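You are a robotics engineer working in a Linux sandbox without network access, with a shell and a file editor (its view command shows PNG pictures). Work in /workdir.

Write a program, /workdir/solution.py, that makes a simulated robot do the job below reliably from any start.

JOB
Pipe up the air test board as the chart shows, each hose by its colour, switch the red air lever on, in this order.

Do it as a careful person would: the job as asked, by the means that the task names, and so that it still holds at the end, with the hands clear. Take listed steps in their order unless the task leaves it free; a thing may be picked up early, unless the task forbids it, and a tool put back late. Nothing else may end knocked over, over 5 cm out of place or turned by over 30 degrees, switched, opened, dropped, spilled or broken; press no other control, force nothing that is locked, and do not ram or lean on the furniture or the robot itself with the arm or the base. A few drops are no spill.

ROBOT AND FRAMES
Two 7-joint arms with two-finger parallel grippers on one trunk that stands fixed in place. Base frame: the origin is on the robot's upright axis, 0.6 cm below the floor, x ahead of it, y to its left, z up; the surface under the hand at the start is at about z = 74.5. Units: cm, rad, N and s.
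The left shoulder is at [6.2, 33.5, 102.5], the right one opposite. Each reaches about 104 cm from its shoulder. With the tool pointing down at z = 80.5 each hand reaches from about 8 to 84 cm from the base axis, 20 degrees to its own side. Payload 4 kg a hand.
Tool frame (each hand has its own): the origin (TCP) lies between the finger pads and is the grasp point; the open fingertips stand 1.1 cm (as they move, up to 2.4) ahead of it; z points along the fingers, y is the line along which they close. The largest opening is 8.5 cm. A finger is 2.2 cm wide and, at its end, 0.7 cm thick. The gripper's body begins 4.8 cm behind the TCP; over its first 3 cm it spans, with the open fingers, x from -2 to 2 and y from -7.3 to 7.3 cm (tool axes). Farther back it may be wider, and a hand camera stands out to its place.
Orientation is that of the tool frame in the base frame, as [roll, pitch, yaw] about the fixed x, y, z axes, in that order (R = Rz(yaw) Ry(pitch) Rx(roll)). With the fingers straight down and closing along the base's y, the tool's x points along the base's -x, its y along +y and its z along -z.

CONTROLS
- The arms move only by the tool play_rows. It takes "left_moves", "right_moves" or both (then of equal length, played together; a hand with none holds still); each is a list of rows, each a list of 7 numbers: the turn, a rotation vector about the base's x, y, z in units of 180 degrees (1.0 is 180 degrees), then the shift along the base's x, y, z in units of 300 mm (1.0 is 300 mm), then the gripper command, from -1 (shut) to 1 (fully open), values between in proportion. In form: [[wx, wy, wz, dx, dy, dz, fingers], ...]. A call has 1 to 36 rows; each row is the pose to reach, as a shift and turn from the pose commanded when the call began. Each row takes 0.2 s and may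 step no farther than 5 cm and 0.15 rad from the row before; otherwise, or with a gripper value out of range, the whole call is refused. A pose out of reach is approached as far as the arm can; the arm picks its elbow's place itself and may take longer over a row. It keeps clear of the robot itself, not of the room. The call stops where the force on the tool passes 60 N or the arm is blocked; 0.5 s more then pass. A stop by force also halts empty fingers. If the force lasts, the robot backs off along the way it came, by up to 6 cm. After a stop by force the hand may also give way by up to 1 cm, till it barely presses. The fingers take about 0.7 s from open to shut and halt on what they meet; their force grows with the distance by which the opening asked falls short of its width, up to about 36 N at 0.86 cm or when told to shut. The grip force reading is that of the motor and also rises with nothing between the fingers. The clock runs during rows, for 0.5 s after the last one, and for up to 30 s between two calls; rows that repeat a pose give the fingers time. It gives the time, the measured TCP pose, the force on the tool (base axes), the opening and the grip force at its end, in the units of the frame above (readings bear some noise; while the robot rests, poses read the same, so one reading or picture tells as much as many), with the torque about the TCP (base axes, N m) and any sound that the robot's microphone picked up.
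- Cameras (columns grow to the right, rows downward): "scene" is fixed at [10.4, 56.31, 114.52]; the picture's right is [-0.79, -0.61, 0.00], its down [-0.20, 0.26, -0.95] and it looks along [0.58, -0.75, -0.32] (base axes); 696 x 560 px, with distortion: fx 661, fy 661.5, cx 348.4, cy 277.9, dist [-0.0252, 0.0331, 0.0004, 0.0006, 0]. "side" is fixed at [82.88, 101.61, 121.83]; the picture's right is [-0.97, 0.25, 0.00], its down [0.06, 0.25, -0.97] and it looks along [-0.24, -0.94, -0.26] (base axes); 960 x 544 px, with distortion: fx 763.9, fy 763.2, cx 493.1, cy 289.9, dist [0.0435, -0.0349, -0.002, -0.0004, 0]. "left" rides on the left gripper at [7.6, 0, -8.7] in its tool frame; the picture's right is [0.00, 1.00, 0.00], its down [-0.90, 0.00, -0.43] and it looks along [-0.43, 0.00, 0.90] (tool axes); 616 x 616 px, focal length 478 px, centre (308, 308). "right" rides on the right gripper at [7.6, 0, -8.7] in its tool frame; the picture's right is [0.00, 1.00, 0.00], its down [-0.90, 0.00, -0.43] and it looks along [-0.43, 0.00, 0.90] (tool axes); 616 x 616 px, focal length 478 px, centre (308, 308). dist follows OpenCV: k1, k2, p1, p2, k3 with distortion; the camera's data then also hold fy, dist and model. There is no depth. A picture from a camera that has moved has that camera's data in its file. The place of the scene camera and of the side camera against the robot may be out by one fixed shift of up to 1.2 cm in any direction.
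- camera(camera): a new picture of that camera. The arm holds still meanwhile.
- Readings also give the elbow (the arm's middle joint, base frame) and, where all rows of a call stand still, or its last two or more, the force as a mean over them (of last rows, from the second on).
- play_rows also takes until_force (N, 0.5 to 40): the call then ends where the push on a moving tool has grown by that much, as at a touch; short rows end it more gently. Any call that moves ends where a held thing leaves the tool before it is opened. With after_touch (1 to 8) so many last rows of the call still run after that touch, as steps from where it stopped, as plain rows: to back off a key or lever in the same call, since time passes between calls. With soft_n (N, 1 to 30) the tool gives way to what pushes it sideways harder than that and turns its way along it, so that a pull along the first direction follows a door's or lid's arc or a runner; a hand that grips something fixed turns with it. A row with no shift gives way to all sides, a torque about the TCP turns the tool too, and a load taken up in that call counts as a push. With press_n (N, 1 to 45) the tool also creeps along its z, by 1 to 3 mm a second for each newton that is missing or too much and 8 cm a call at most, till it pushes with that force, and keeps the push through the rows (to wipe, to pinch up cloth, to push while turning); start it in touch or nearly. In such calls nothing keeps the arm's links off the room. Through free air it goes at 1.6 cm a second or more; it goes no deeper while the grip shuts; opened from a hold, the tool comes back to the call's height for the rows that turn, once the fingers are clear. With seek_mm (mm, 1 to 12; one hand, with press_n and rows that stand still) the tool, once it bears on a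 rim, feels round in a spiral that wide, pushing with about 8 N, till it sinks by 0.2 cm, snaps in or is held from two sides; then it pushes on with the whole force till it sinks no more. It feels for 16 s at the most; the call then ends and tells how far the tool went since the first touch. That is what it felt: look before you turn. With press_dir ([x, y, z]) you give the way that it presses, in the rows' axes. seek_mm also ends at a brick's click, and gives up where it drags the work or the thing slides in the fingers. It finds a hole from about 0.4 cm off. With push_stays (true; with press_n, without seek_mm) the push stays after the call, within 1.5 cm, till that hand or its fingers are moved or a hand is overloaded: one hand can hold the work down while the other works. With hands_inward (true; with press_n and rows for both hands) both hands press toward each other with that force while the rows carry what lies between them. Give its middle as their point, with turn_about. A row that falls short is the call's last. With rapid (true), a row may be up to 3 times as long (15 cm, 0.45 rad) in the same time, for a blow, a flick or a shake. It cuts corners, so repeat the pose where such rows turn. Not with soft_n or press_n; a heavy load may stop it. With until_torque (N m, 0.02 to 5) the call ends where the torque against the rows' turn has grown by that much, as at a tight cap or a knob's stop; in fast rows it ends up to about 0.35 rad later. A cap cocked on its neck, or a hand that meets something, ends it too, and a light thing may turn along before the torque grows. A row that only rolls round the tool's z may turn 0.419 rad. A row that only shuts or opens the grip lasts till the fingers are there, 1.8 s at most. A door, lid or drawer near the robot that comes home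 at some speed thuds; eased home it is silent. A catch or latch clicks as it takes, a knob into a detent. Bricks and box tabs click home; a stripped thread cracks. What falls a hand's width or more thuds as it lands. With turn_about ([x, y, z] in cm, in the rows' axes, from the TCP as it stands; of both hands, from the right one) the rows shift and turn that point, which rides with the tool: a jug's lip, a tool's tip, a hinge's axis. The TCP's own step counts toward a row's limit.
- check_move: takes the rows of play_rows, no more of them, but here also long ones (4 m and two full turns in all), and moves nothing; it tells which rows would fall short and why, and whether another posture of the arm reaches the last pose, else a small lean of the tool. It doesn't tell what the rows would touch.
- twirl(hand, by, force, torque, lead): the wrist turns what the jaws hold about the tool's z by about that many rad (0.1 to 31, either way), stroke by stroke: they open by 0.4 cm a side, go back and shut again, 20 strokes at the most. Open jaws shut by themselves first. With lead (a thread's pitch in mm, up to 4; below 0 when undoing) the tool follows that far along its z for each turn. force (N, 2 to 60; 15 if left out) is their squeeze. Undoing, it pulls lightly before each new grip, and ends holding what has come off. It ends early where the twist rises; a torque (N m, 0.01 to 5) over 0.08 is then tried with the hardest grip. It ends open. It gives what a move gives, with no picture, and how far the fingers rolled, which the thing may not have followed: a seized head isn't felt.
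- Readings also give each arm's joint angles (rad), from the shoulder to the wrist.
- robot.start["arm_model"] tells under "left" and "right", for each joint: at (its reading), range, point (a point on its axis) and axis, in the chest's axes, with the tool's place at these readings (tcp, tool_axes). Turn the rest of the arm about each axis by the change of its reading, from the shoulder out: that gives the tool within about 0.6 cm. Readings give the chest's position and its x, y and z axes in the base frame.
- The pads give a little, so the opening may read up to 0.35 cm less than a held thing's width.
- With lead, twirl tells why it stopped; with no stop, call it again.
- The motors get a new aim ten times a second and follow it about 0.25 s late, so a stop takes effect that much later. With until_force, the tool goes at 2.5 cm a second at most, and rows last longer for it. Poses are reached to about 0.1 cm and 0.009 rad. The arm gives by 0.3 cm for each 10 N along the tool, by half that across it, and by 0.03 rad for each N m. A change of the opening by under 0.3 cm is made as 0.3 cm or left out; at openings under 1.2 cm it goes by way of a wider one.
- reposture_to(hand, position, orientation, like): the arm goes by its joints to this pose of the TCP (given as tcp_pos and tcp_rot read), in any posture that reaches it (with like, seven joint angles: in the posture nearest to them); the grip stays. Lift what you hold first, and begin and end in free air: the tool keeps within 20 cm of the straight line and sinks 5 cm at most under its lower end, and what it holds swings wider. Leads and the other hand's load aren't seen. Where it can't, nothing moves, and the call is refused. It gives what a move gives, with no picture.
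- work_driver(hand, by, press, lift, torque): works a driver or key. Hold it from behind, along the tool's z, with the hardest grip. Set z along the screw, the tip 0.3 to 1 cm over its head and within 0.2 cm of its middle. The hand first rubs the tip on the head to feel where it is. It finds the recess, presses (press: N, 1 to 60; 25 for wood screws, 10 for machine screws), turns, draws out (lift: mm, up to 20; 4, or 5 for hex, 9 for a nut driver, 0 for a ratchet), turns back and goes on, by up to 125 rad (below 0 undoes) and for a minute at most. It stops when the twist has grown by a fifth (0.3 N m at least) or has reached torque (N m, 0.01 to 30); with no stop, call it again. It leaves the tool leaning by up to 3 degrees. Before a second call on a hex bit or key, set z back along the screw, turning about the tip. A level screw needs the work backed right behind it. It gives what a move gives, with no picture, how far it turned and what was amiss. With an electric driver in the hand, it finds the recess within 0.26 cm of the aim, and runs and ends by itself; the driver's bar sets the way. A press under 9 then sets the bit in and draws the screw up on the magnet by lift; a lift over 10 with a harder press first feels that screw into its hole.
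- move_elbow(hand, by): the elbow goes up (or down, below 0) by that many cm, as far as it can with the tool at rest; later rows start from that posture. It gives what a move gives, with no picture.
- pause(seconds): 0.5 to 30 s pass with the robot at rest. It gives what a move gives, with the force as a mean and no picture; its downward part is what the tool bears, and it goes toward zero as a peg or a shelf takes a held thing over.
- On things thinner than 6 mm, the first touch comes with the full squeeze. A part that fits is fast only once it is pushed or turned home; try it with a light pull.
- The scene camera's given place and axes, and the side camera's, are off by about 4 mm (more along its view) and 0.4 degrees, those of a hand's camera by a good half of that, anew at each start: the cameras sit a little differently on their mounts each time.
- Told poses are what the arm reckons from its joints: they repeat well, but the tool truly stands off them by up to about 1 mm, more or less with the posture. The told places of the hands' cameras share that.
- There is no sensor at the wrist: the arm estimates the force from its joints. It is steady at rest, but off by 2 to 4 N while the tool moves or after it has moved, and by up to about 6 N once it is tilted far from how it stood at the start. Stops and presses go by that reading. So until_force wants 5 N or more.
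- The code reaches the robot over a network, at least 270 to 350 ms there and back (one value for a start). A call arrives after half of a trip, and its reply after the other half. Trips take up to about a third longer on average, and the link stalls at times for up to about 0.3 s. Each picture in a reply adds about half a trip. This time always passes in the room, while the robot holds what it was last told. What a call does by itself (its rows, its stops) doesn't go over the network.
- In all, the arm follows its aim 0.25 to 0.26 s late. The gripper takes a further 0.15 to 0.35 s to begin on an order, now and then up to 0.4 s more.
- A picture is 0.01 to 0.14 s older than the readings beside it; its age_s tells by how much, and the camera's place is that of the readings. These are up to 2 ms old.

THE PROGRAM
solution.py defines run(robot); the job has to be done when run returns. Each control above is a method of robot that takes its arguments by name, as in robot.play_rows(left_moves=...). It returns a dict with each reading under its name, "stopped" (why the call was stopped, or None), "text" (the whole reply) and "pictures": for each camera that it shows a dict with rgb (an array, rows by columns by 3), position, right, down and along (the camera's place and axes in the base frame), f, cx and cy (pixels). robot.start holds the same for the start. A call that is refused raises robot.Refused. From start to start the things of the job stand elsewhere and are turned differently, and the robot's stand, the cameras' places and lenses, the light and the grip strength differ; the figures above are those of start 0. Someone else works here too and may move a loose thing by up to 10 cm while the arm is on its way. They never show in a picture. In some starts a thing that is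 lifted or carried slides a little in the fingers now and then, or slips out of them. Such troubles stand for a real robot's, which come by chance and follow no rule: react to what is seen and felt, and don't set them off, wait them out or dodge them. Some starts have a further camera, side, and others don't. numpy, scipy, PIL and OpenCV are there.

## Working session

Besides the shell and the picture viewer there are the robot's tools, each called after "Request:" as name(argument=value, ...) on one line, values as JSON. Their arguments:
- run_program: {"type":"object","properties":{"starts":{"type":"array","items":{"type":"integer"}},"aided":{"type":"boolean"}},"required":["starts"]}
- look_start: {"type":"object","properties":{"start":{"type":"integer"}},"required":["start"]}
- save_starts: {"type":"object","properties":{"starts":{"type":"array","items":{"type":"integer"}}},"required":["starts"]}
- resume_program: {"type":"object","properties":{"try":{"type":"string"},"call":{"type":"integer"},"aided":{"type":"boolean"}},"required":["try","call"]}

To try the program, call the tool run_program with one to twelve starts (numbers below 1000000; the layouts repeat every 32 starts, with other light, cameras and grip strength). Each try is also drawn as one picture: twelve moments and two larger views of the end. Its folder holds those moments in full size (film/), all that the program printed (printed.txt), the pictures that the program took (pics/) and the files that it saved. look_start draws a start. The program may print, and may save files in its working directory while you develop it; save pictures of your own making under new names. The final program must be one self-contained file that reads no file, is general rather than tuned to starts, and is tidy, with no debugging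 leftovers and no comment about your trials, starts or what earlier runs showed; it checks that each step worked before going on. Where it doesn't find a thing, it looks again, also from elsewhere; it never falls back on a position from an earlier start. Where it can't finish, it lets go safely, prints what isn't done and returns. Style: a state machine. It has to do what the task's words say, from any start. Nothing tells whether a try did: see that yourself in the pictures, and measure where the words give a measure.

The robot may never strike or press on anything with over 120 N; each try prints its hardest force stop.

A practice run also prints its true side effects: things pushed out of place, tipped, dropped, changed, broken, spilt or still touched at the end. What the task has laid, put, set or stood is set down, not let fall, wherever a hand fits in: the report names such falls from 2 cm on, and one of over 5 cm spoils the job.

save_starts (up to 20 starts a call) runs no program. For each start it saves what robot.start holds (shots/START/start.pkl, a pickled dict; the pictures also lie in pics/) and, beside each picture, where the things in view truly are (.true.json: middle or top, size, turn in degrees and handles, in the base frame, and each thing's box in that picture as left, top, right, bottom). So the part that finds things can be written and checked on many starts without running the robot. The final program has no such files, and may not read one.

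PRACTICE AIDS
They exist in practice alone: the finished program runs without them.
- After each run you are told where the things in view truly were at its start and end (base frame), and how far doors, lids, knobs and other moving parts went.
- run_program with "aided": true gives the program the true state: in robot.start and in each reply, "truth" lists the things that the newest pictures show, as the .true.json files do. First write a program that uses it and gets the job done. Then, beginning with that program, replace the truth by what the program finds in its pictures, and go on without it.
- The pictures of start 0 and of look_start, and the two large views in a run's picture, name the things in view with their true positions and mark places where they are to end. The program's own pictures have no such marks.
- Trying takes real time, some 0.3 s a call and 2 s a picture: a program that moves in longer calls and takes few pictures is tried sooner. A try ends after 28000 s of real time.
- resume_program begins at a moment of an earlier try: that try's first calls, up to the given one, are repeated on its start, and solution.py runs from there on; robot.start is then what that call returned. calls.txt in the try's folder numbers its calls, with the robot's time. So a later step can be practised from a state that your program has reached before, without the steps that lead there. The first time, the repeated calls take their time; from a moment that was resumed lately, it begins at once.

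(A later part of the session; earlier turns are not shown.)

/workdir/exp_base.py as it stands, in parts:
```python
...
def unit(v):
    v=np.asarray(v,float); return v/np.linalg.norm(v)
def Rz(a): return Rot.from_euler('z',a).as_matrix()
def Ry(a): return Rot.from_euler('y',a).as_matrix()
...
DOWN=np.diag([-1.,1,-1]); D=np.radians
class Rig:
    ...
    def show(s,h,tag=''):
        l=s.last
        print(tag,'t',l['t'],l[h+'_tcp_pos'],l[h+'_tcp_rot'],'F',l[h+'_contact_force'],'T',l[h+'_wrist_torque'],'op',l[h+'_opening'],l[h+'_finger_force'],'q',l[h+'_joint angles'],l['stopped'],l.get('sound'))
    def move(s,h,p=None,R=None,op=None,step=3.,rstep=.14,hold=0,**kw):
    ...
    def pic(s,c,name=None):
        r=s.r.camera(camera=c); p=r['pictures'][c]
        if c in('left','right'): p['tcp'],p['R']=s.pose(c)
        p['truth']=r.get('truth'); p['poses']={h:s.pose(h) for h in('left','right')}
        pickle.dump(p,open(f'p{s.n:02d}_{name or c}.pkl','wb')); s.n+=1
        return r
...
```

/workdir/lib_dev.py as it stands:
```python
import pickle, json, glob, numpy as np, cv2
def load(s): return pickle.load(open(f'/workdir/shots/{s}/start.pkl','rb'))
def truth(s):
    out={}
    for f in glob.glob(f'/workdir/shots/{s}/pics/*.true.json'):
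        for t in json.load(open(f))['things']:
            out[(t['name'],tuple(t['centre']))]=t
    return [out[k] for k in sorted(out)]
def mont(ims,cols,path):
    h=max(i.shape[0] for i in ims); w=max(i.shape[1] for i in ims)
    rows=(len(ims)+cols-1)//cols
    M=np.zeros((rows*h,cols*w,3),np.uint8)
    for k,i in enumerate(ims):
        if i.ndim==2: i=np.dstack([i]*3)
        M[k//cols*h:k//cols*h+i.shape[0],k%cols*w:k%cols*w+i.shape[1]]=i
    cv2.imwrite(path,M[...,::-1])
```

View /workdir/v/a.png

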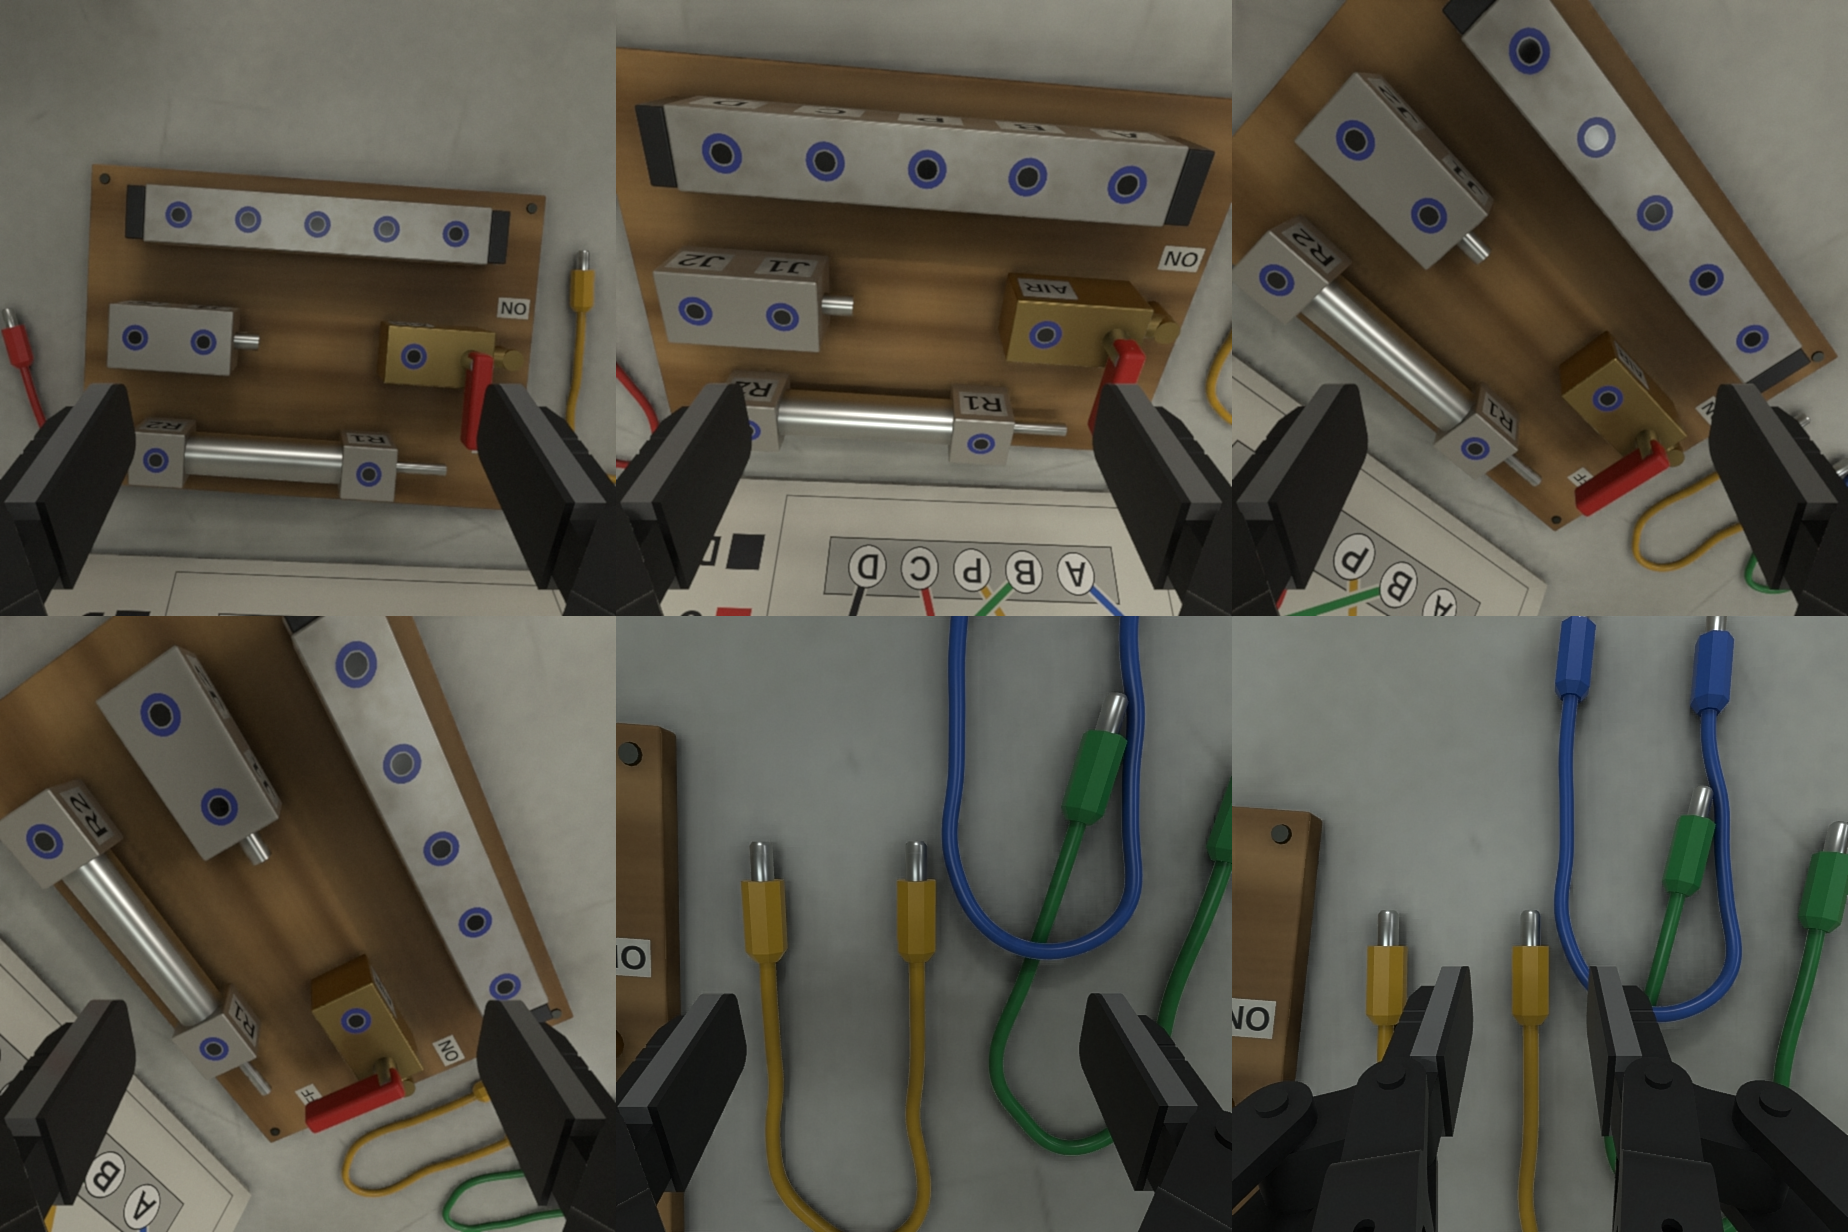

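```bash
cd /workdir; cat >> lib_dev.py <<'E'
def pk(run): return [pickle.load(open(f,'rb')) for f in sorted(glob.glob(f'/workdir/runs/{run:03d}_*/p*.pkl'))]
def ray(p,u,v):
    d=p['along']+p['right']*(u-p['cx'])/p['f']+p['down']*(v-p['cy'])/p['f']; return d/np.linalg.norm(d)
def proj(p,X):
    d=np.asarray(X,float)-p['position']; z=d@p['along']
    return np.stack([p['f']*(d@p['right'])/z+p['cx'],p['f']*(d@p['down'])/z+p['cy']],-1)
def onz(p,u,v,z):
    d=ray(p,u,v); return p['position']+d*(z-p['position'][2])/d[2]
def tri(obs):
    A=np.zeros((3,3));b=np.zeros(3)
    for p,u,v in obs:
        d=ray(p,u,v);M=np.eye(3)-np.outer(d,d);A+=M;b+=M@p['position']
    return np.linalg.solve(A,b)
def crop(p,X,w,h,size):
    u,v=proj(p,X); k=size/w*((np.array(X)-p['position'])@p['along'])/p['f']; H=int(size*h/w)
    return cv2.warpAffine(p['rgb'],np.array([[k,0,size/2-k*u],[0,k,H/2-k*v]]),(size,H),flags=cv2.INTER_CUBIC)
def bright(i,g=.7): return (255*(i/255.)**g).astype(np.uint8)
np.set_printoptions(precision=2,suppress=True,linewidth=160)
E
cat > m1.py <<'E'
from lib_dev import *
from scipy.optimize import least_squares
from scipy.spatial.transform import Rotation as Rot
P=pk(3)[:4]
def rings(p):
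    im=p['rgb'].astype(float); m=((im[...,2]-im[...,0])>18).astype(np.uint8)
    cs,_=cv2.findContours(m,cv2.RETR_EXTERNAL,cv2.CHAIN_APPROX_NONE); o=[]
    for c in cs:
        if cv2.contourArea(c)>300:
            e=cv2.fitEllipse(c)
            if abs(cv2.contourArea(c)/(np.pi/4*e[1][0]*e[1][1])-1)<.015: o.append(e)
    return o
E=[rings(p) for p in P]
uv0=dict(A=(456,234),B=(386,229),P=(317,224),C=(248,219),D=(178,214),AIR=(414,356),J1=(203,342),J2=(135,337),R1=(369,474),R2=(155,460))
X0=np.array([onz(P[0],*uv,79.) for uv in uv0.values()])
obs=[]
for i,p in enumerate(P):
    for j,x in enumerate(X0):
        u=proj(p,x); c=np.array([e[0] for e in E[i]]); k=np.argmin(np.linalg.norm(c-u,axis=1))
        if np.linalg.norm(c[k]-u)<25: obs.append((i,j,c[k],max(E[i][k][1])))
def cal(p,x):
    M=np.array([p['right'],p['down'],p['along']]).T; N=M@Rot.from_rotvec(x[3:6]).as_matrix()
    return dict(p,position=p['position']+M@x[:3],right=N[:,0],down=N[:,1],along=N[:,2],cx=307.5,cy=307.5)
def res(x):
    Q=[cal(p,x) for p in P]; X=x[6:].reshape(-1,3)
    return np.r_[np.concatenate([proj(Q[i],X[j])-c for i,j,c,_ in obs])/.3,x[:3]/.2,x[3:6]/.004]
r=least_squares(res,np.r_[np.zeros(6),X0.ravel()],loss='soft_l1'); print(len(obs),r.x[:3],np.degrees(r.x[3:6]),np.std(r.fun)*.3)
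X=r.x[6:].reshape(-1,3); ey=X[0]-X[4]; ey[2]=0; ey/=np.linalg.norm(ey); B=np.array([[ey[1],-ey[0],0],ey,[0,0,1]]); O=X[2]
print(O,np.degrees(np.arctan2(B[0,1],B[0,0])))
for n,x in zip(uv0,X): print(n,B@(x-O),x)
Q=[cal(p,r.x) for p in P]
print('ring dia',np.median([d*((X[j]-Q[i]['position'])@Q[i]['along'])/478 for i,j,c,d in obs]))
def T(n,a,b): print(n,B@(tri([(Q[0],*a),(Q[1],b[0]-616,b[1])])-O))
T('man cap -y front',(128,184),(636,105));T('man cap -y back',(126,238),(650,186));T('man cap +y f',(510,211),(1214,151));T('man cap +y b',(506,264),(1188,225))
T('man +y back',(488,264),(1164,224));T('man -y back',(143,241),(677,190))
T('J f-',(110,303),(654,271));T('J b+',(231,376),(819,352));T('AIR b-',(384,383),(1009,361));T('AIR f+',(495,332),(1152,310));T('R1 b-',(341,499),(950,461));T('R1 f+',(397,447),(1013,423))
T('rod',(446,470),(1066,430));T('Jpin',(259,342),(853,306));T('lever',(472,354),(1120,341));T('lever',(492,355),(1143,344));T('knob',(513,358),(1167,324))
for uv in[(92,165),(546,196),(500,510)]: print('board',B@(onz(Q[0],*uv,75.7)-O))
for uv in[(30,554),(560,588)]: print('chart',B@(onz(Q[0],*uv,74.6)-O))
print('pivot',B@(np.array([62.1,-8.1,79.2])-O))
for uv in [(462,447),(480,450)]: print('lev',B@(onz(Q[0],*uv,81.3)-O))
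print('lev',B@(tri([(Q[0],462,447),(Q[3],307,1103-616)])-O),B@(tri([(Q[2],1556-1232,530),(Q[3],272,1142-616)])-O))
p=pk(3)[4]
for uv in[(917,842),(917,880),(917,950),(917,963),(898,915),(936,915),(907,860),(927,860),(908,1000),(925,1000)]: print(onz(p,uv[0]-616,uv[1]-616,75.2))
E
python3 m1.py
cat > e1.py <<'E'
def run(robot):
    g=Rig(robot)
    P=np.array([44.8,8.62,75.2])
    a=D(40)
    R=Rz(D(-6))@Ry(a)@DOWN
    low=np.array([-1.1,0,2.4])
    tip=P+[0.1,0,-0.7+0.2]
    p=tip-R@low
    g.move('left',p+[0,0,6],R,op=3.2); g.pic('left')
    g.move('left',p,R,step=1.5); g.pic('left'); g.pic('side')
    g.move('left',op=0); g.pic('left')
    g.move('left',p+[0,0,5],R); g.pic('left'); g.pic('side')
    g.move('left',p+[0,0,12],DOWN); g.pic('side'); g.pic('scene')
    g.move('left',p+[0,0,12],Ry(a-np.pi/2)@DOWN); g.pic('side'); g.pic('scene'); g.pic('left')
    g.move('left',p+[0,0,32]); g.pic('side'); g.pic('scene'); g.pic('left')
    g.move('left',p+[0,0,8]); g.pic('side'); g.pic('scene')
E
cat exp_base.py e1.py > solution.py
```

```text
39 [0.07 0.04 0.49] [ 0.16 -0.18  0.24] 0.14956431456665373
[ 53.29 -17.97  79.08] -4.4245312363868665
A [-0.    8.83 -0.02] [53.97 -9.17 79.06]
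B [-0.    4.41 -0.01] [ 53.63 -13.57  79.06]
P [0. 0. 0.] [ 53.29 -17.97  79.08]
C [-0.   -4.42 -0.  ] [ 52.95 -22.38  79.07]
D [-0.   -8.83  0.  ] [ 52.61 -26.78  79.08]
AIR [8.02 6.81 0.02] [ 61.81 -11.8   79.1 ]
J1 [ 8.03 -6.83  0.  ] [ 60.77 -25.4   79.08]
J2 [  8.03 -11.24   0.01] [ 60.43 -29.8   79.09]
R1 [16.04  4.51  0.04] [ 69.63 -14.71  79.12]
R2 [16.06 -9.54  0.03] [ 68.57 -28.72  79.11]
ring dia 1.6897827047781588
man cap -y front [ -1.67 -12.09  -0.02]
man cap -y back [  1.7  -12.12   0.02]
man cap +y f [-1.66 12.2  -0.17]
man cap +y b [ 1.7  12.32 -0.28]
man +y back [ 1.77 11.21 -0.35]
man -y back [  1.82 -11.05  -0.11]
J f- [  5.95 -12.93  -0.06]
J b+ [10.16 -4.96 -0.07]
AIR b- [ 9.93  5.16 -0.07]
AIR f+ [ 6.11 11.89  0.06]
R1 b- [18.01  2.87 -0.28]
R1 f+ [14.02  6.15  0.28]
rod [16.08 10.14 -1.62]
Jpin [ 8.04 -3.38 -1.59]
lever [ 7.48 10.25  1.02]
lever [ 7.44 11.38  1.2 ]
knob [ 7.99 14.12 -1.92]
board [ -3.34 -15.95  -3.38]
board [-3.38 15.94 -3.38]
board [19.52 14.93 -3.38]
chart [ 26.01 -20.12  -4.48]
chart [25.9  20.62 -4.48]
pivot [ 8.02 10.52  0.12]
lev [13.05  9.72  2.22]
lev [13.16 10.83  2.22]
lev [13.4  10.35  0.57] [19.3  15.89 -3.36]
[54.77  6.66 75.2 ]
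[56.15  6.65 75.2 ]
[58.8   6.65 75.2 ]
[59.31  6.64 75.2 ]
[57.46  5.94 75.2 ]
[57.46  7.36 75.2 ]
[55.42  6.29 75.2 ]
[55.42  7.02 75.2 ]
[60.78  6.29 75.2 ]
[60.78  6.95 75.2 ]
```

Request:
run_program(starts=[0], aided=true)

```text
start 0: the program ran to its end; ended at 26 s after 24 calls; force stops 0; side effects: ab blue hose b is still touched; picture: runs/004_start0/film.png
truly, at the start (base frame, cm): yellow hose middle [66.0, 4.0, 75.0]; yellow hose plug middle [57.0, 6.8, 75.2], turned -90.0 degrees; yellow hose plug middle [57.0, 1.2, 75.2], turned -90.0 degrees; blue hose middle [53.2, 11.3, 75.2]; blue hose plug middle [44.6, 14.2, 75.2], turned -96.0 degrees; blue hose plug middle [44.0, 8.7, 75.2], turned -96.0 degrees; green hose middle [61.4, 13.7, 75.0]; green hose plug middle [53.5, 18.6, 75.2], turned -105.0 degrees; green hose plug middle [52.0, 13.2, 75.2], turned -105.0 degrees; red hose middle [70.4, -40.5, 75.0]; red hose plug middle [61.0, -39.8, 75.2], turned -77.0 degrees; red hose plug middle [62.3, -45.3, 75.2], turned -77.0 degrees; black hose middle [61.9, -56.1, 75.0]; black hose plug middle [55.0, -49.7, 75.2], turned -116.0 degrees; black hose plug middle [52.6, -54.7, 75.2], turned -116.0 degrees; red air lever middle [63.8, -8.2, 80.6], turned to 0.0 degrees (shut 0.0, open 90.0)
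truly, at the end (base frame, cm): yellow hose middle [66.0, 4.0, 75.0]; yellow hose plug middle [57.0, 6.8, 75.2], turned -90.0 degrees; yellow hose plug middle [57.0, 1.2, 75.2], turned -90.0 degrees; blue hose middle [47.5, 13.7, 89.9]; blue hose plug middle [47.5, 13.3, 79.6], turned -66.0 degrees; blue hose plug middle [47.5, 8.5, 83.7], turned -67.0 degrees; green hose middle [61.4, 13.7, 75.0]; green hose plug middle [53.5, 18.6, 75.2], turned -105.0 degrees; green hose plug middle [52.0, 13.2, 75.2], turned -105.0 degrees; red hose middle [70.4, -40.5, 75.0]; red hose plug middle [61.0, -39.8, 75.2], turned -77.0 degrees; red hose plug middle [62.3, -45.3, 75.2], turned -77.0 degrees; black hose middle [61.9, -56.1, 75.0]; black hose plug middle [55.0, -49.7, 75.2], turned -116.0 degrees; black hose plug middle [52.6, -54.7, 75.2], turned -116.0 degrees; red air lever middle [63.8, -8.2, 80.6], turned to 0.0 degrees (shut 0.0, open 90.0)
truly, parts that move: red air lever turns from 0 (shut) to 90 (open) degrees: 0 at the start, 0 to 0 on the way, 0 at the end
move t 2.5 [45.59, 8.53, 83.25] [3.141, -0.701, 3.039] F [-1.3, 1.0, 1.4] T [0.17, -0.13, 0.28] op 3.16 0.1 q [0.276, 1.129, -0.37, 0.958, 0.049, 1.737, 2.683] None None
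move t 4.8 [45.57, 8.58, 77.25] [3.142, -0.7, 3.04] F [-1.5, -0.1, 3.0] T [0.32, -0.45, 0.25] op 3.16 0.1 q [0.276, 1.216, -0.365, 0.972, 0.073, 1.639, 2.698] None None
move t 7.5 [45.58, 8.59, 77.26] [3.142, -0.698, 3.04] F [-1.3, 0.1, 3.3] T [0.35, -0.49, 0.24] op 1.39 35.8 q [0.276, 1.215, -0.365, 0.974, 0.075, 1.637, 2.698] None None
move t 9.1 [45.62, 8.54, 82.21] [-3.14, -0.696, 3.03] F [-3.1, 1.8, -1.0] T [0.17, -0.33, 0.12] op 1.39 35.9 q [0.272, 1.145, -0.382, 0.963, 0.068, 1.717, 2.684] None None
move t 12.1 [45.58, 8.58, 89.31] [-3.14, 0.0, -3.14] F [-0.1, -1.2, -1.7] T [0.21, -0.02, -0.05] op 1.39 35.7 q [0.34, 0.553, -0.314, 1.669, 0.197, 0.951, 2.416] None None
move t 16.6 [45.66, 8.5, 89.22] [3.142, 0.874, -3.14] F [-1.1, -1.6, 1.1] T [0.23, 0.03, 0.1] op 1.39 35.7 q [1.401, 0.55, 0.546, 2.363, 2.047, 0.485, 0.162] None None
move t 20.4 [45.56, 8.53, 109.28] [-3.14, 0.871, -3.138] F [0.0, -2.0, -0.1] T [0.24, 0.08, 0.07] op 1.39 35.9 q [1.576, 0.031, 0.609, 2.053, 1.04, 0.801, 1.503] None None
move t 24.8 [45.57, 8.56, 85.16] [-3.142, 0.873, -3.14] F [-0.5, -1.4, -1.8] T [0.22, -0.16, 0.19] op 1.39 35.4 q [1.216, 0.651, 0.298, 2.379, 2.138, 0.649, 0.019] None None
```

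```bash
cd /workdir; python3 -c "
from lib_dev import *
P=pk(4)
print([ (t['centre'],t['yaw'],t['tilt']) for t in P[4]['truth'] if t['name']=='blue hose plug'])
ims=[cv2.resize(P[i]['rgb'],(480,480)) for i in (3,10)]
ims+=[crop(P[i],P[i]['poses']['left'][0]+[0,0,dz],48,48,480) for i,dz in ((2,10),(5,5),(6,5),(7,3),(8,3),(9,0),(11,-8),(12,-8),(14,3),(15,3))]
mont([bright(i) for i in ims],4,'v/a.png')
"
```

```text
[([44.5, 14.5, 75.4], -99.0, 83), ([44.1, 8.7, 80.2], -97.0, 90)]
```

View /workdir/v/a.png

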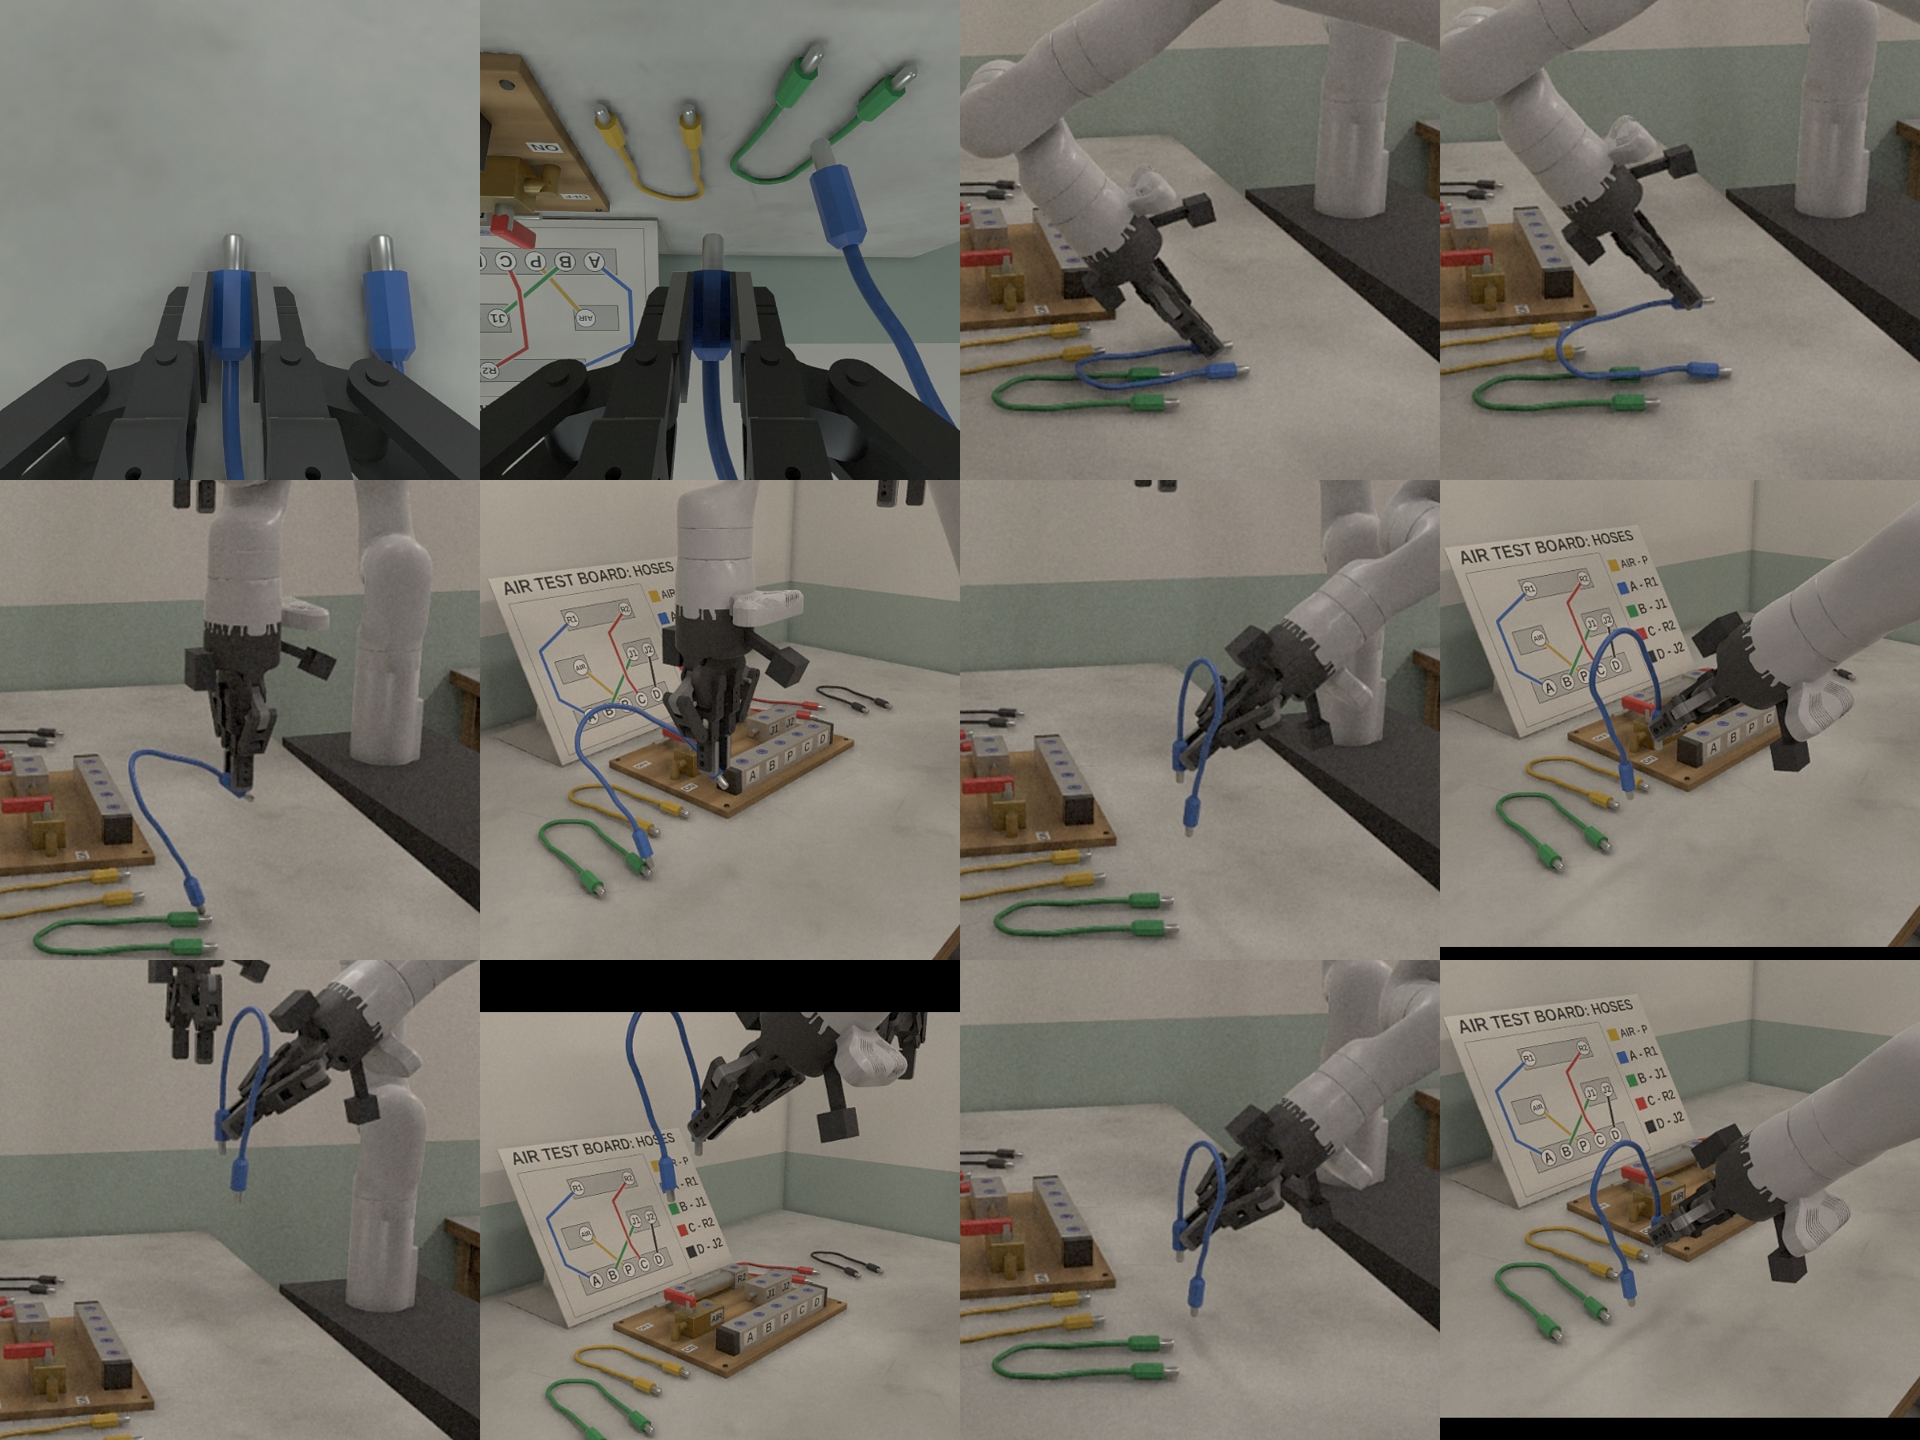

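```bash
cd /workdir
cat > kin.py <<'E'
class Chain:
    def __init__(s,start,h):
        m=start['arm_model'][h]; C=np.array(start['chest axes']).T; o=np.array(start['chest position'])
        s.at=np.array(m['at']); s.lo,s.hi=np.array(m['range']).T
        s.pt=np.array(m['point'])@C.T+o; s.ax=np.array([unit(C@a) for a in m['axis']])
        s.tcp=C@m['tcp']+o; s.R=Rot.from_matrix(C@np.array(m['tool_axes']).T).as_matrix()
        s.K=[np.array([[0,-a[2],a[1]],[a[2],0,-a[0]],[-a[1],a[0],0]]) for a in s.ax]
        s.rest=np.array([0,.6,0,1.6,0,.6,0])
    def fk(s,q):
        R=np.eye(3); t=np.zeros(3); P=[];A=[]
        for i in range(7):
            P.append(R@s.pt[i]+t); A.append(R@s.ax[i]); a=q[i]-s.at[i]; K=s.K[i]
            R=R@(np.eye(3)+np.sin(a)*K+(1-np.cos(a))*K@K); t=P[-1]-R@s.pt[i]
        return R@s.tcp+t,R@s.R,np.array(P),np.array(A)
    def ik(s,p,R,q=None,it=60):
        q=np.array(s.rest if q is None else q,float)
        w=np.array([.05,.1,1,.1,.15,.05,.15])
        for k in range(it):
            t,Q,P,A=s.fk(q)
            e=np.r_[(p-t)/30,Rot.from_matrix(R@Q.T).as_rotvec()]
            J=np.vstack([np.cross(A,t-P).T/30,A.T]); Ji=J.T@np.linalg.inv(J@J.T+1e-3*np.eye(6))
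            dq=Ji@e
            if k<it-8: dq+=(np.eye(7)-Ji@J)@(w*(s.rest-q))*.5
            q=np.clip(q+dq*min(1,.4/max(abs(dq).max(),1e-9)),s.lo+.05,s.hi-.05)
        return q,np.linalg.norm(e)
def tool(head,tilt):
    "camera up/far; fingers point along heading, tilt from straight down (degrees)"
    return Rz(D(head))@Ry(-D(tilt))@np.diag([1.,-1,-1])
def repost(g,h,p,R):
    q,e=g.ch[h].ik(np.array(p,float),R)
    print('like',q.round(2),round(e,3))
    g.last=g.r.reposture_to(hand=h,position=[float(x) for x in p],orientation=Rot.from_matrix(R).as_euler('xyz').tolist(),like=q.tolist()); g.show(h,'repost')
def plugs(r,c): return [(t['centre'],t.get('yaw'),t.get('tilt')) for t in r['truth'] if t['name']==c+' hose plug']
E
cat > e1.py <<'E'
def run(robot):
    g=Rig(robot); g.ch={h:Chain(robot.start,h) for h in('left','right')}
    repost(g,'right',[40,-25,95],tool(90,60))
    P=np.array([45.3,14.13,75.2])
    R=tool(-6,0); p=P+[0,0,1.9]
    repost(g,'left',P+[0,0,25],tool(0,25)); g.pic('left')
    g.move('left',p+[0,0,6],R,op=3.2); g.pic('left')
    g.move('left',p,R,step=1.5)
    g.move('left',op=0); g.pic('left')
    g.move('left',p+[0,0,22])
    for tilt in (0,30,45,60,75):
        r=g.move('left',[38,2,100],tool(-15,tilt)); r=g.pic('side'); print(tilt,plugs(r,'blue'))
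        for i in range(3): print(plugs(robot.pause(seconds=.5),'blue'))
        g.pic('right')
    g.move('right',[36,-20,100],tool(90,105)); g.pic('right')
    g.move('left',[40,5,100],tool(-90,0)); g.pic('right')
    g.move('left',[40,5,100],tool(0,0)); g.pic('right')
E
cat exp_base.py kin.py e1.py > solution.py; cat exp_base.py kin.py > devk.py; python3 -c "
from lib_dev import *
from devk import *
d=load(0)
for h,p,R in [('right',[40,-25,95],tool(90,60)),('left',[45,14,100],tool(0,25))]+[('left',[38,2,100],tool(-15,t)) for t in (0,45,75)]:
  print(Chain(d,h).ik(np.array(p,float),R))
"
```

```text
(array([-0.64,  0.59, -0.18,  2.03, -0.84,  1.27,  2.61]), np.float64(1.1042802690558033e-15))
(array([ 0.64,  0.12,  0.01,  1.99,  0.39,  0.71, -0.88]), np.float64(1.3456217569309978e-15))
(array([ 0.77,  0.37, -0.  ,  1.56,  0.  ,  1.22, -0.5 ]), np.float64(1.9332207289176727e-15))
(array([ 1.15,  0.13, -0.01,  2.23,  1.25,  0.63, -1.91]), np.float64(5.246572495904223e-15))
(array([ 1.43,  0.5 , -0.01,  2.48, -1.2 , -1.27,  0.1 ]), np.float64(0.09867635937317114))
```

Request:
run_program(starts=[0], aided=true)

```text
start 0: the program ran to its end; ended at 68 s after 45 calls; force stops 0; side effects: ab blue hose a is still touched; picture: runs/005_start0/film.png
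truly, at the start (base frame, cm): yellow hose middle [66.0, 4.0, 75.0]; yellow hose plug middle [57.0, 6.8, 75.2], turned -90.0 degrees; yellow hose plug middle [57.0, 1.2, 75.2], turned -90.0 degrees; blue hose middle [53.2, 11.3, 75.2]; blue hose plug middle [44.6, 14.2, 75.2], turned -96.0 degrees; blue hose plug middle [44.0, 8.7, 75.2], turned -96.0 degrees; green hose middle [61.4, 13.7, 75.0]; green hose plug middle [53.5, 18.6, 75.2], turned -105.0 degrees; green hose plug middle [52.0, 13.2, 75.2], turned -105.0 degrees; red hose middle [70.4, -40.5, 75.0]; red hose plug middle [61.0, -39.8, 75.2], turned -77.0 degrees; red hose plug middle [62.3, -45.3, 75.2], turned -77.0 degrees; black hose middle [61.9, -56.1, 75.0]; black hose plug middle [55.0, -49.7, 75.2], turned -116.0 degrees; black hose plug middle [52.6, -54.7, 75.2], turned -116.0 degrees; red air lever middle [63.8, -8.2, 80.6], turned to 0.0 degrees (shut 0.0, open 90.0)
truly, at the end (base frame, cm): yellow hose middle [66.0, 4.0, 75.0]; yellow hose plug middle [57.0, 6.8, 75.2], turned -90.0 degrees; yellow hose plug middle [57.0, 1.2, 75.2], turned -90.0 degrees; blue hose middle [49.5, 4.0, 93.3]; blue hose plug middle [39.4, 5.0, 98.2], turned -90.0 degrees; blue hose plug middle [45.2, 0.4, 82.5], turned -15.0 degrees; green hose middle [61.4, 13.6, 75.0]; green hose plug middle [53.5, 18.6, 75.2], turned -105.0 degrees; green hose plug middle [52.0, 13.1, 75.2], turned -104.0 degrees; red hose middle [70.4, -40.5, 75.0]; red hose plug middle [61.0, -39.8, 75.2], turned -77.0 degrees; red hose plug middle [62.3, -45.3, 75.2], turned -77.0 degrees; black hose middle [61.9, -56.1, 75.0]; black hose plug middle [55.0, -49.7, 75.2], turned -116.0 degrees; black hose plug middle [52.6, -54.7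, 75.2], turned -116.0 degrees; red air lever middle [63.8, -8.2, 80.6], turned to 0.0 degrees (shut 0.0, open 90.0)
truly, parts that move: red air lever turns from 0 (shut) to 90 (open) degrees: 0 at the start, 0 to 0 on the way, 0 at the end
.0, 38)]
[([37.4, 2.2, 98.1], -105.0, 90), ([42.2, -3.7, 82.1], -27.0, 37)]
[([37.4, 2.2, 98.1], -105.0, 90), ([42.2, -3.7, 82.1], -27.0, 37)]
[([37.4, 2.2, 98.1], -105.0, 90), ([42.2, -3.7, 82.1], -27.0, 37)]
move t 32.1 [37.97, 2.0, 100.1] [3.136, -0.52, -0.258] F [0.4, -0.5, -1.3] T [0.19, -0.01, -0.12] op 1.36 36.1 q [0.874, 0.14, -0.14, 2.012, 0.597, 0.681, -1.162] None None
30 [([38.3, 1.9, 98.2], -94.0, 60), ([43.9, -3.2, 87.6], -50.0, 28)]
[([38.3, 1.9, 98.1], -94.0, 60), ([43.6, -3.1, 87.8], -51.0, 29)]
[([38.3, 1.9, 98.1], -94.0, 60), ([43.6, -3.1, 87.8], -51.0, 29)]
[([38.3, 1.9, 98.1], -94.0, 60), ([43.6, -3.1, 87.8], -51.0, 29)]
move t 38.8 [38.0, 2.0, 99.97] [-3.14, -0.791, -0.264] F [-0.7, 0.3, 0.2] T [0.01, 0.02, -0.27] op 1.36 36.2 q [1.269, 0.129, 0.115, 2.238, 1.25, 0.611, -1.913] None None
45 [([38.8, 1.8, 98.2], -89.0, 45), ([43.6, -2.8, 90.5], -60.0, 25)]
[([38.8, 1.8, 98.2], -89.0, 45), ([43.5, -2.7, 90.6], -60.0, 25)]
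[([38.8, 1.8, 98.2], -89.0, 45), ([43.5, -2.7, 90.6], -60.0, 25)]
[([38.8, 1.8, 98.2], -89.0, 45), ([43.5, -2.7, 90.6], -60.0, 25)]
move t 45.3 [38.02, 2.05, 99.9] [-3.133, -1.047, -0.274] F [1.0, -0.8, 0.0] T [0.12, 0.18, 0.06] op 1.36 36.0 q [1.382, 0.244, 0.079, 2.419, 1.773, 0.853, -2.594] None None
60 [([39.2, 1.7, 98.5], -86.0, 30), ([42.8, -2.5, 93.0], -68.0, 21)]
[([39.2, 1.7, 98.5], -86.0, 30), ([42.6, -2.3, 93.1], -68.0, 22)]
[([39.2, 1.7, 98.5], -86.0, 30), ([42.6, -2.3, 93.1], -68.0, 22)]
[([39.2, 1.7, 98.5], -86.0, 30), ([42.6, -2.3, 93.1], -68.0, 22)]
move t 51.5 [38.01, 1.95, 100.09] [3.122, -1.307, -0.239] F [1.7, -0.8, 0.8] T [0.24, 0.21, -0.09] op 1.36 36.3 q [1.335, 0.506, -0.131, 2.527, 1.922, 1.326, -3.016] None None
75 [([39.5, 1.6, 99.0], -83.0, 16), ([41.4, -2.0, 95.2], -74.0, 18)]
[([39.5, 1.6, 99.0], -83.0, 16), ([41.1, -1.9, 95.3], -75.0, 19)]
[([39.5, 1.6, 99.0], -83.0, 16), ([41.1, -1.9, 95.3], -75.0, 19)]
[([39.5, 1.6, 99.0], -83.0, 16), ([41.1, -1.9, 95.3], -75.0, 19)]
move t 58.3 [36.01, -20.01, 100.08] [0.0, -1.313, -1.567] F [-1.3, -4.7, -0.3] T [-0.12, 0.11, -0.41] op 8.52 0.1 q [-0.84, 1.124, -0.433, 2.143, -0.955, 1.464, 2.983] None None
move t 63.6 [39.96, 4.98, 99.96] [-3.141, 0.003, -1.576] F [-1.0, -1.5, -1.3] T [0.32, -0.24, 0.1] op 1.39 35.4 q [-0.054, 0.962, -1.682, 1.546, 0.96, 1.679, 0.016] None None
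move t 67.5 [40.02, 5.03, 100.09] [3.14, -0.002, 0.002] F [-0.3, -0.6, 0.3] T [0.09, -0.11, 0.03] op 1.39 36.0 q [-0.052, 0.707, -1.333, 1.546, 0.693, 1.435, -1.323] None None
```

```bash
cd /workdir; head -12 runs/005_start0/printed.txt | cut -c1-220; python3 -c "
from lib_dev import *
P=pk(5)
ims=[cv2.resize(P[i]['rgb'],(480,480)) for i in (0,1,2)]
ims+=[crop(P[i],P[i]['poses']['left'][0]+[0,0,dz],48,48,480) for i,dz in ((3,-3),(7,0))]
ims+=[cv2.resize(P[i]['rgb'],(480,480)) for i in (13,14,15)]
mont([bright(i) for i in ims],4,'v/a.png')
"
```

```text
like [-0.64  0.59 -0.18  2.03 -0.84  1.27  2.61] 0.0
repost t 3.6 [39.96, -25.0, 94.96] [3.138, -1.049, 1.572] F [-0.2, -2.8, -0.8] T [0.12, 0.07, -0.03] op 8.52 0.0 q [-0.654, 0.595, -0.199, 2.035, -0.836, 1.265, 2.611] None None
like [ 0.63  0.12  0.01  1.98  0.38  0.71 -0.87] 0.0
repost t 14.3 [45.28, 14.09, 100.19] [3.14, -0.435, 0.0] F [1.5, -1.2, -1.0] T [0.17, 0.17, 0.02] op 8.52 0.0 q [0.63, 0.124, 0.014, 1.979, 0.377, 0.71, -0.864] None None
move t 16.9 [45.36, 14.18, 83.11] [3.14, -0.002, -0.105] F [0.2, -1.6, 1.5] T [0.26, -0.01, 0.18] op 3.16 0.0 q [0.372, 0.581, -0.101, 1.847, 0.084, 0.716, -0.415] None None
move t 19.2 [45.25, 14.1, 77.05] [3.142, 0.0, -0.105] F [0.9, -0.2, -0.2] T [0.19, 0.06, 0.06] op 3.16 0.0 q [0.391, 0.702, -0.08, 1.887, 0.099, 0.557, -0.431] None None
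move t 20.7 [45.25, 14.11, 77.08] [3.142, 0.0, -0.105] F [1.0, -0.3, 0.0] T [0.18, 0.08, 0.08] op 1.39 35.6 q [0.391, 0.7, -0.08, 1.887, 0.098, 0.557, -0.431] None None
move t 23.8 [45.26, 14.14, 99.18] [3.142, 0.0, -0.105] F [0.5, -1.2, -1.0] T [0.29, 0.05, -0.07] op 1.36 35.9 q [0.361, 0.356, -0.117, 1.604, 0.044, 1.185, -0.382] None None
move t 25.6 [38.05, 1.96, 99.91] [-3.135, 0.0, -0.26] F [0.5, -0.3, -0.6] T [0.12, 0.01, 0.18] op 1.36 35.8 q [0.627, 0.382, -0.208, 1.548, 0.089, 1.225, -0.59] None None
0 [([37.4, 2.2, 98.1], -105.0, 90), ([42.0, -4.3, 82.4], -28.0, 38)]
[([37.4, 2.2, 98.1], -105.0, 90), ([42.2, -3.7, 82.1], -27.0, 37)]
[([37.4, 2.2, 98.1], -105.0, 90), ([42.2, -3.7, 82.1], -27.0, 37)]
```

View /workdir/v/a.png

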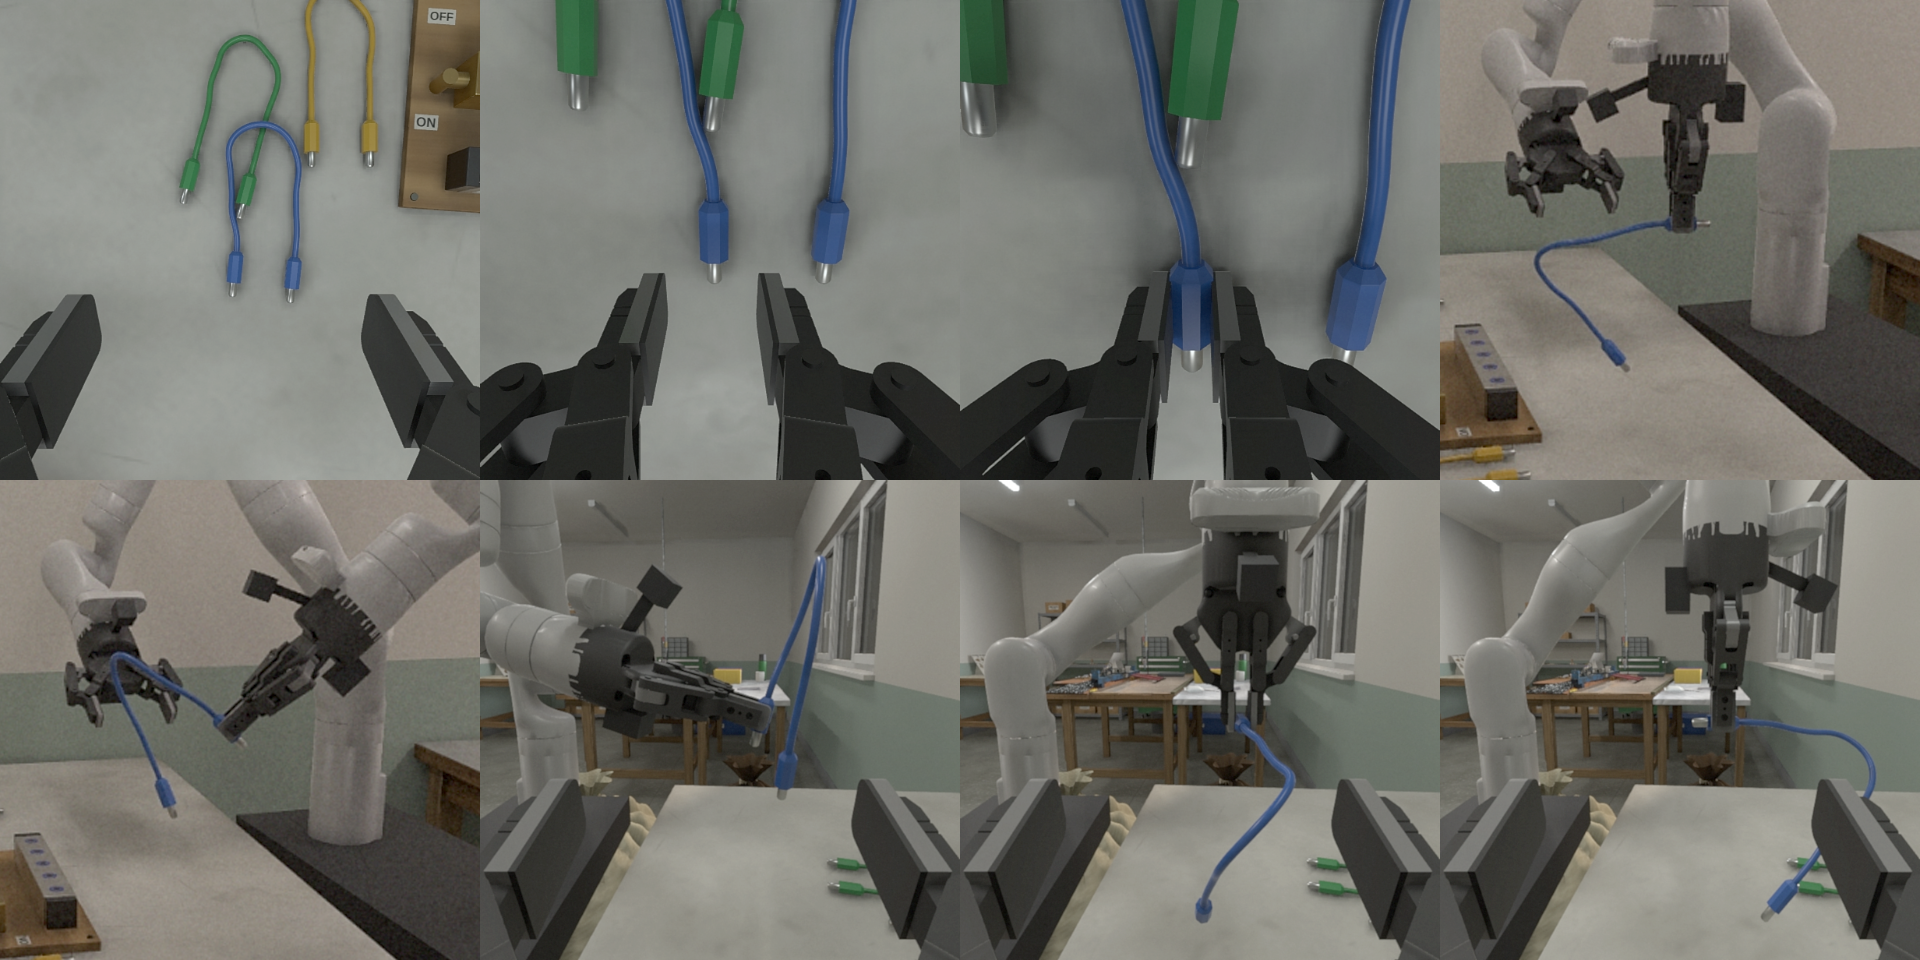

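```bash
cd /workdir; cat > m2.py <<'E'
from lib_dev import *
P=pk(5); ims=[]
for i,ax in ((14,1),(15,0)):
    p=P[i]; t,R=p['poses']['left']; k=24
    a,z=np.meshgrid(np.arange(-12,12,1/k),np.arange(-22,4,1/k))
    uv=proj(p,t+a[...,None]*R[:,ax]+z[...,None]*R[:,2]).astype(np.float32)-.5
    im=bright(cv2.remap(p['rgb'],uv[...,0],uv[...,1],cv2.INTER_CUBIC),.5)
    for j in range(0,26,2):
        im[j*k,::3]=(255,255,0); cv2.putText(im,str(j-22),(0,j*k+12),0,.5,(255,0,0))
    for j in range(0,24,2):
        im[::3,j*k]=(255,255,0); cv2.putText(im,str(j-12),(j*k,620),0,.5,(255,0,0))
    ims.append(im)
mont(ims,2,'v/a.png')
E
python3 m2.py
```

```text
(no output)
```

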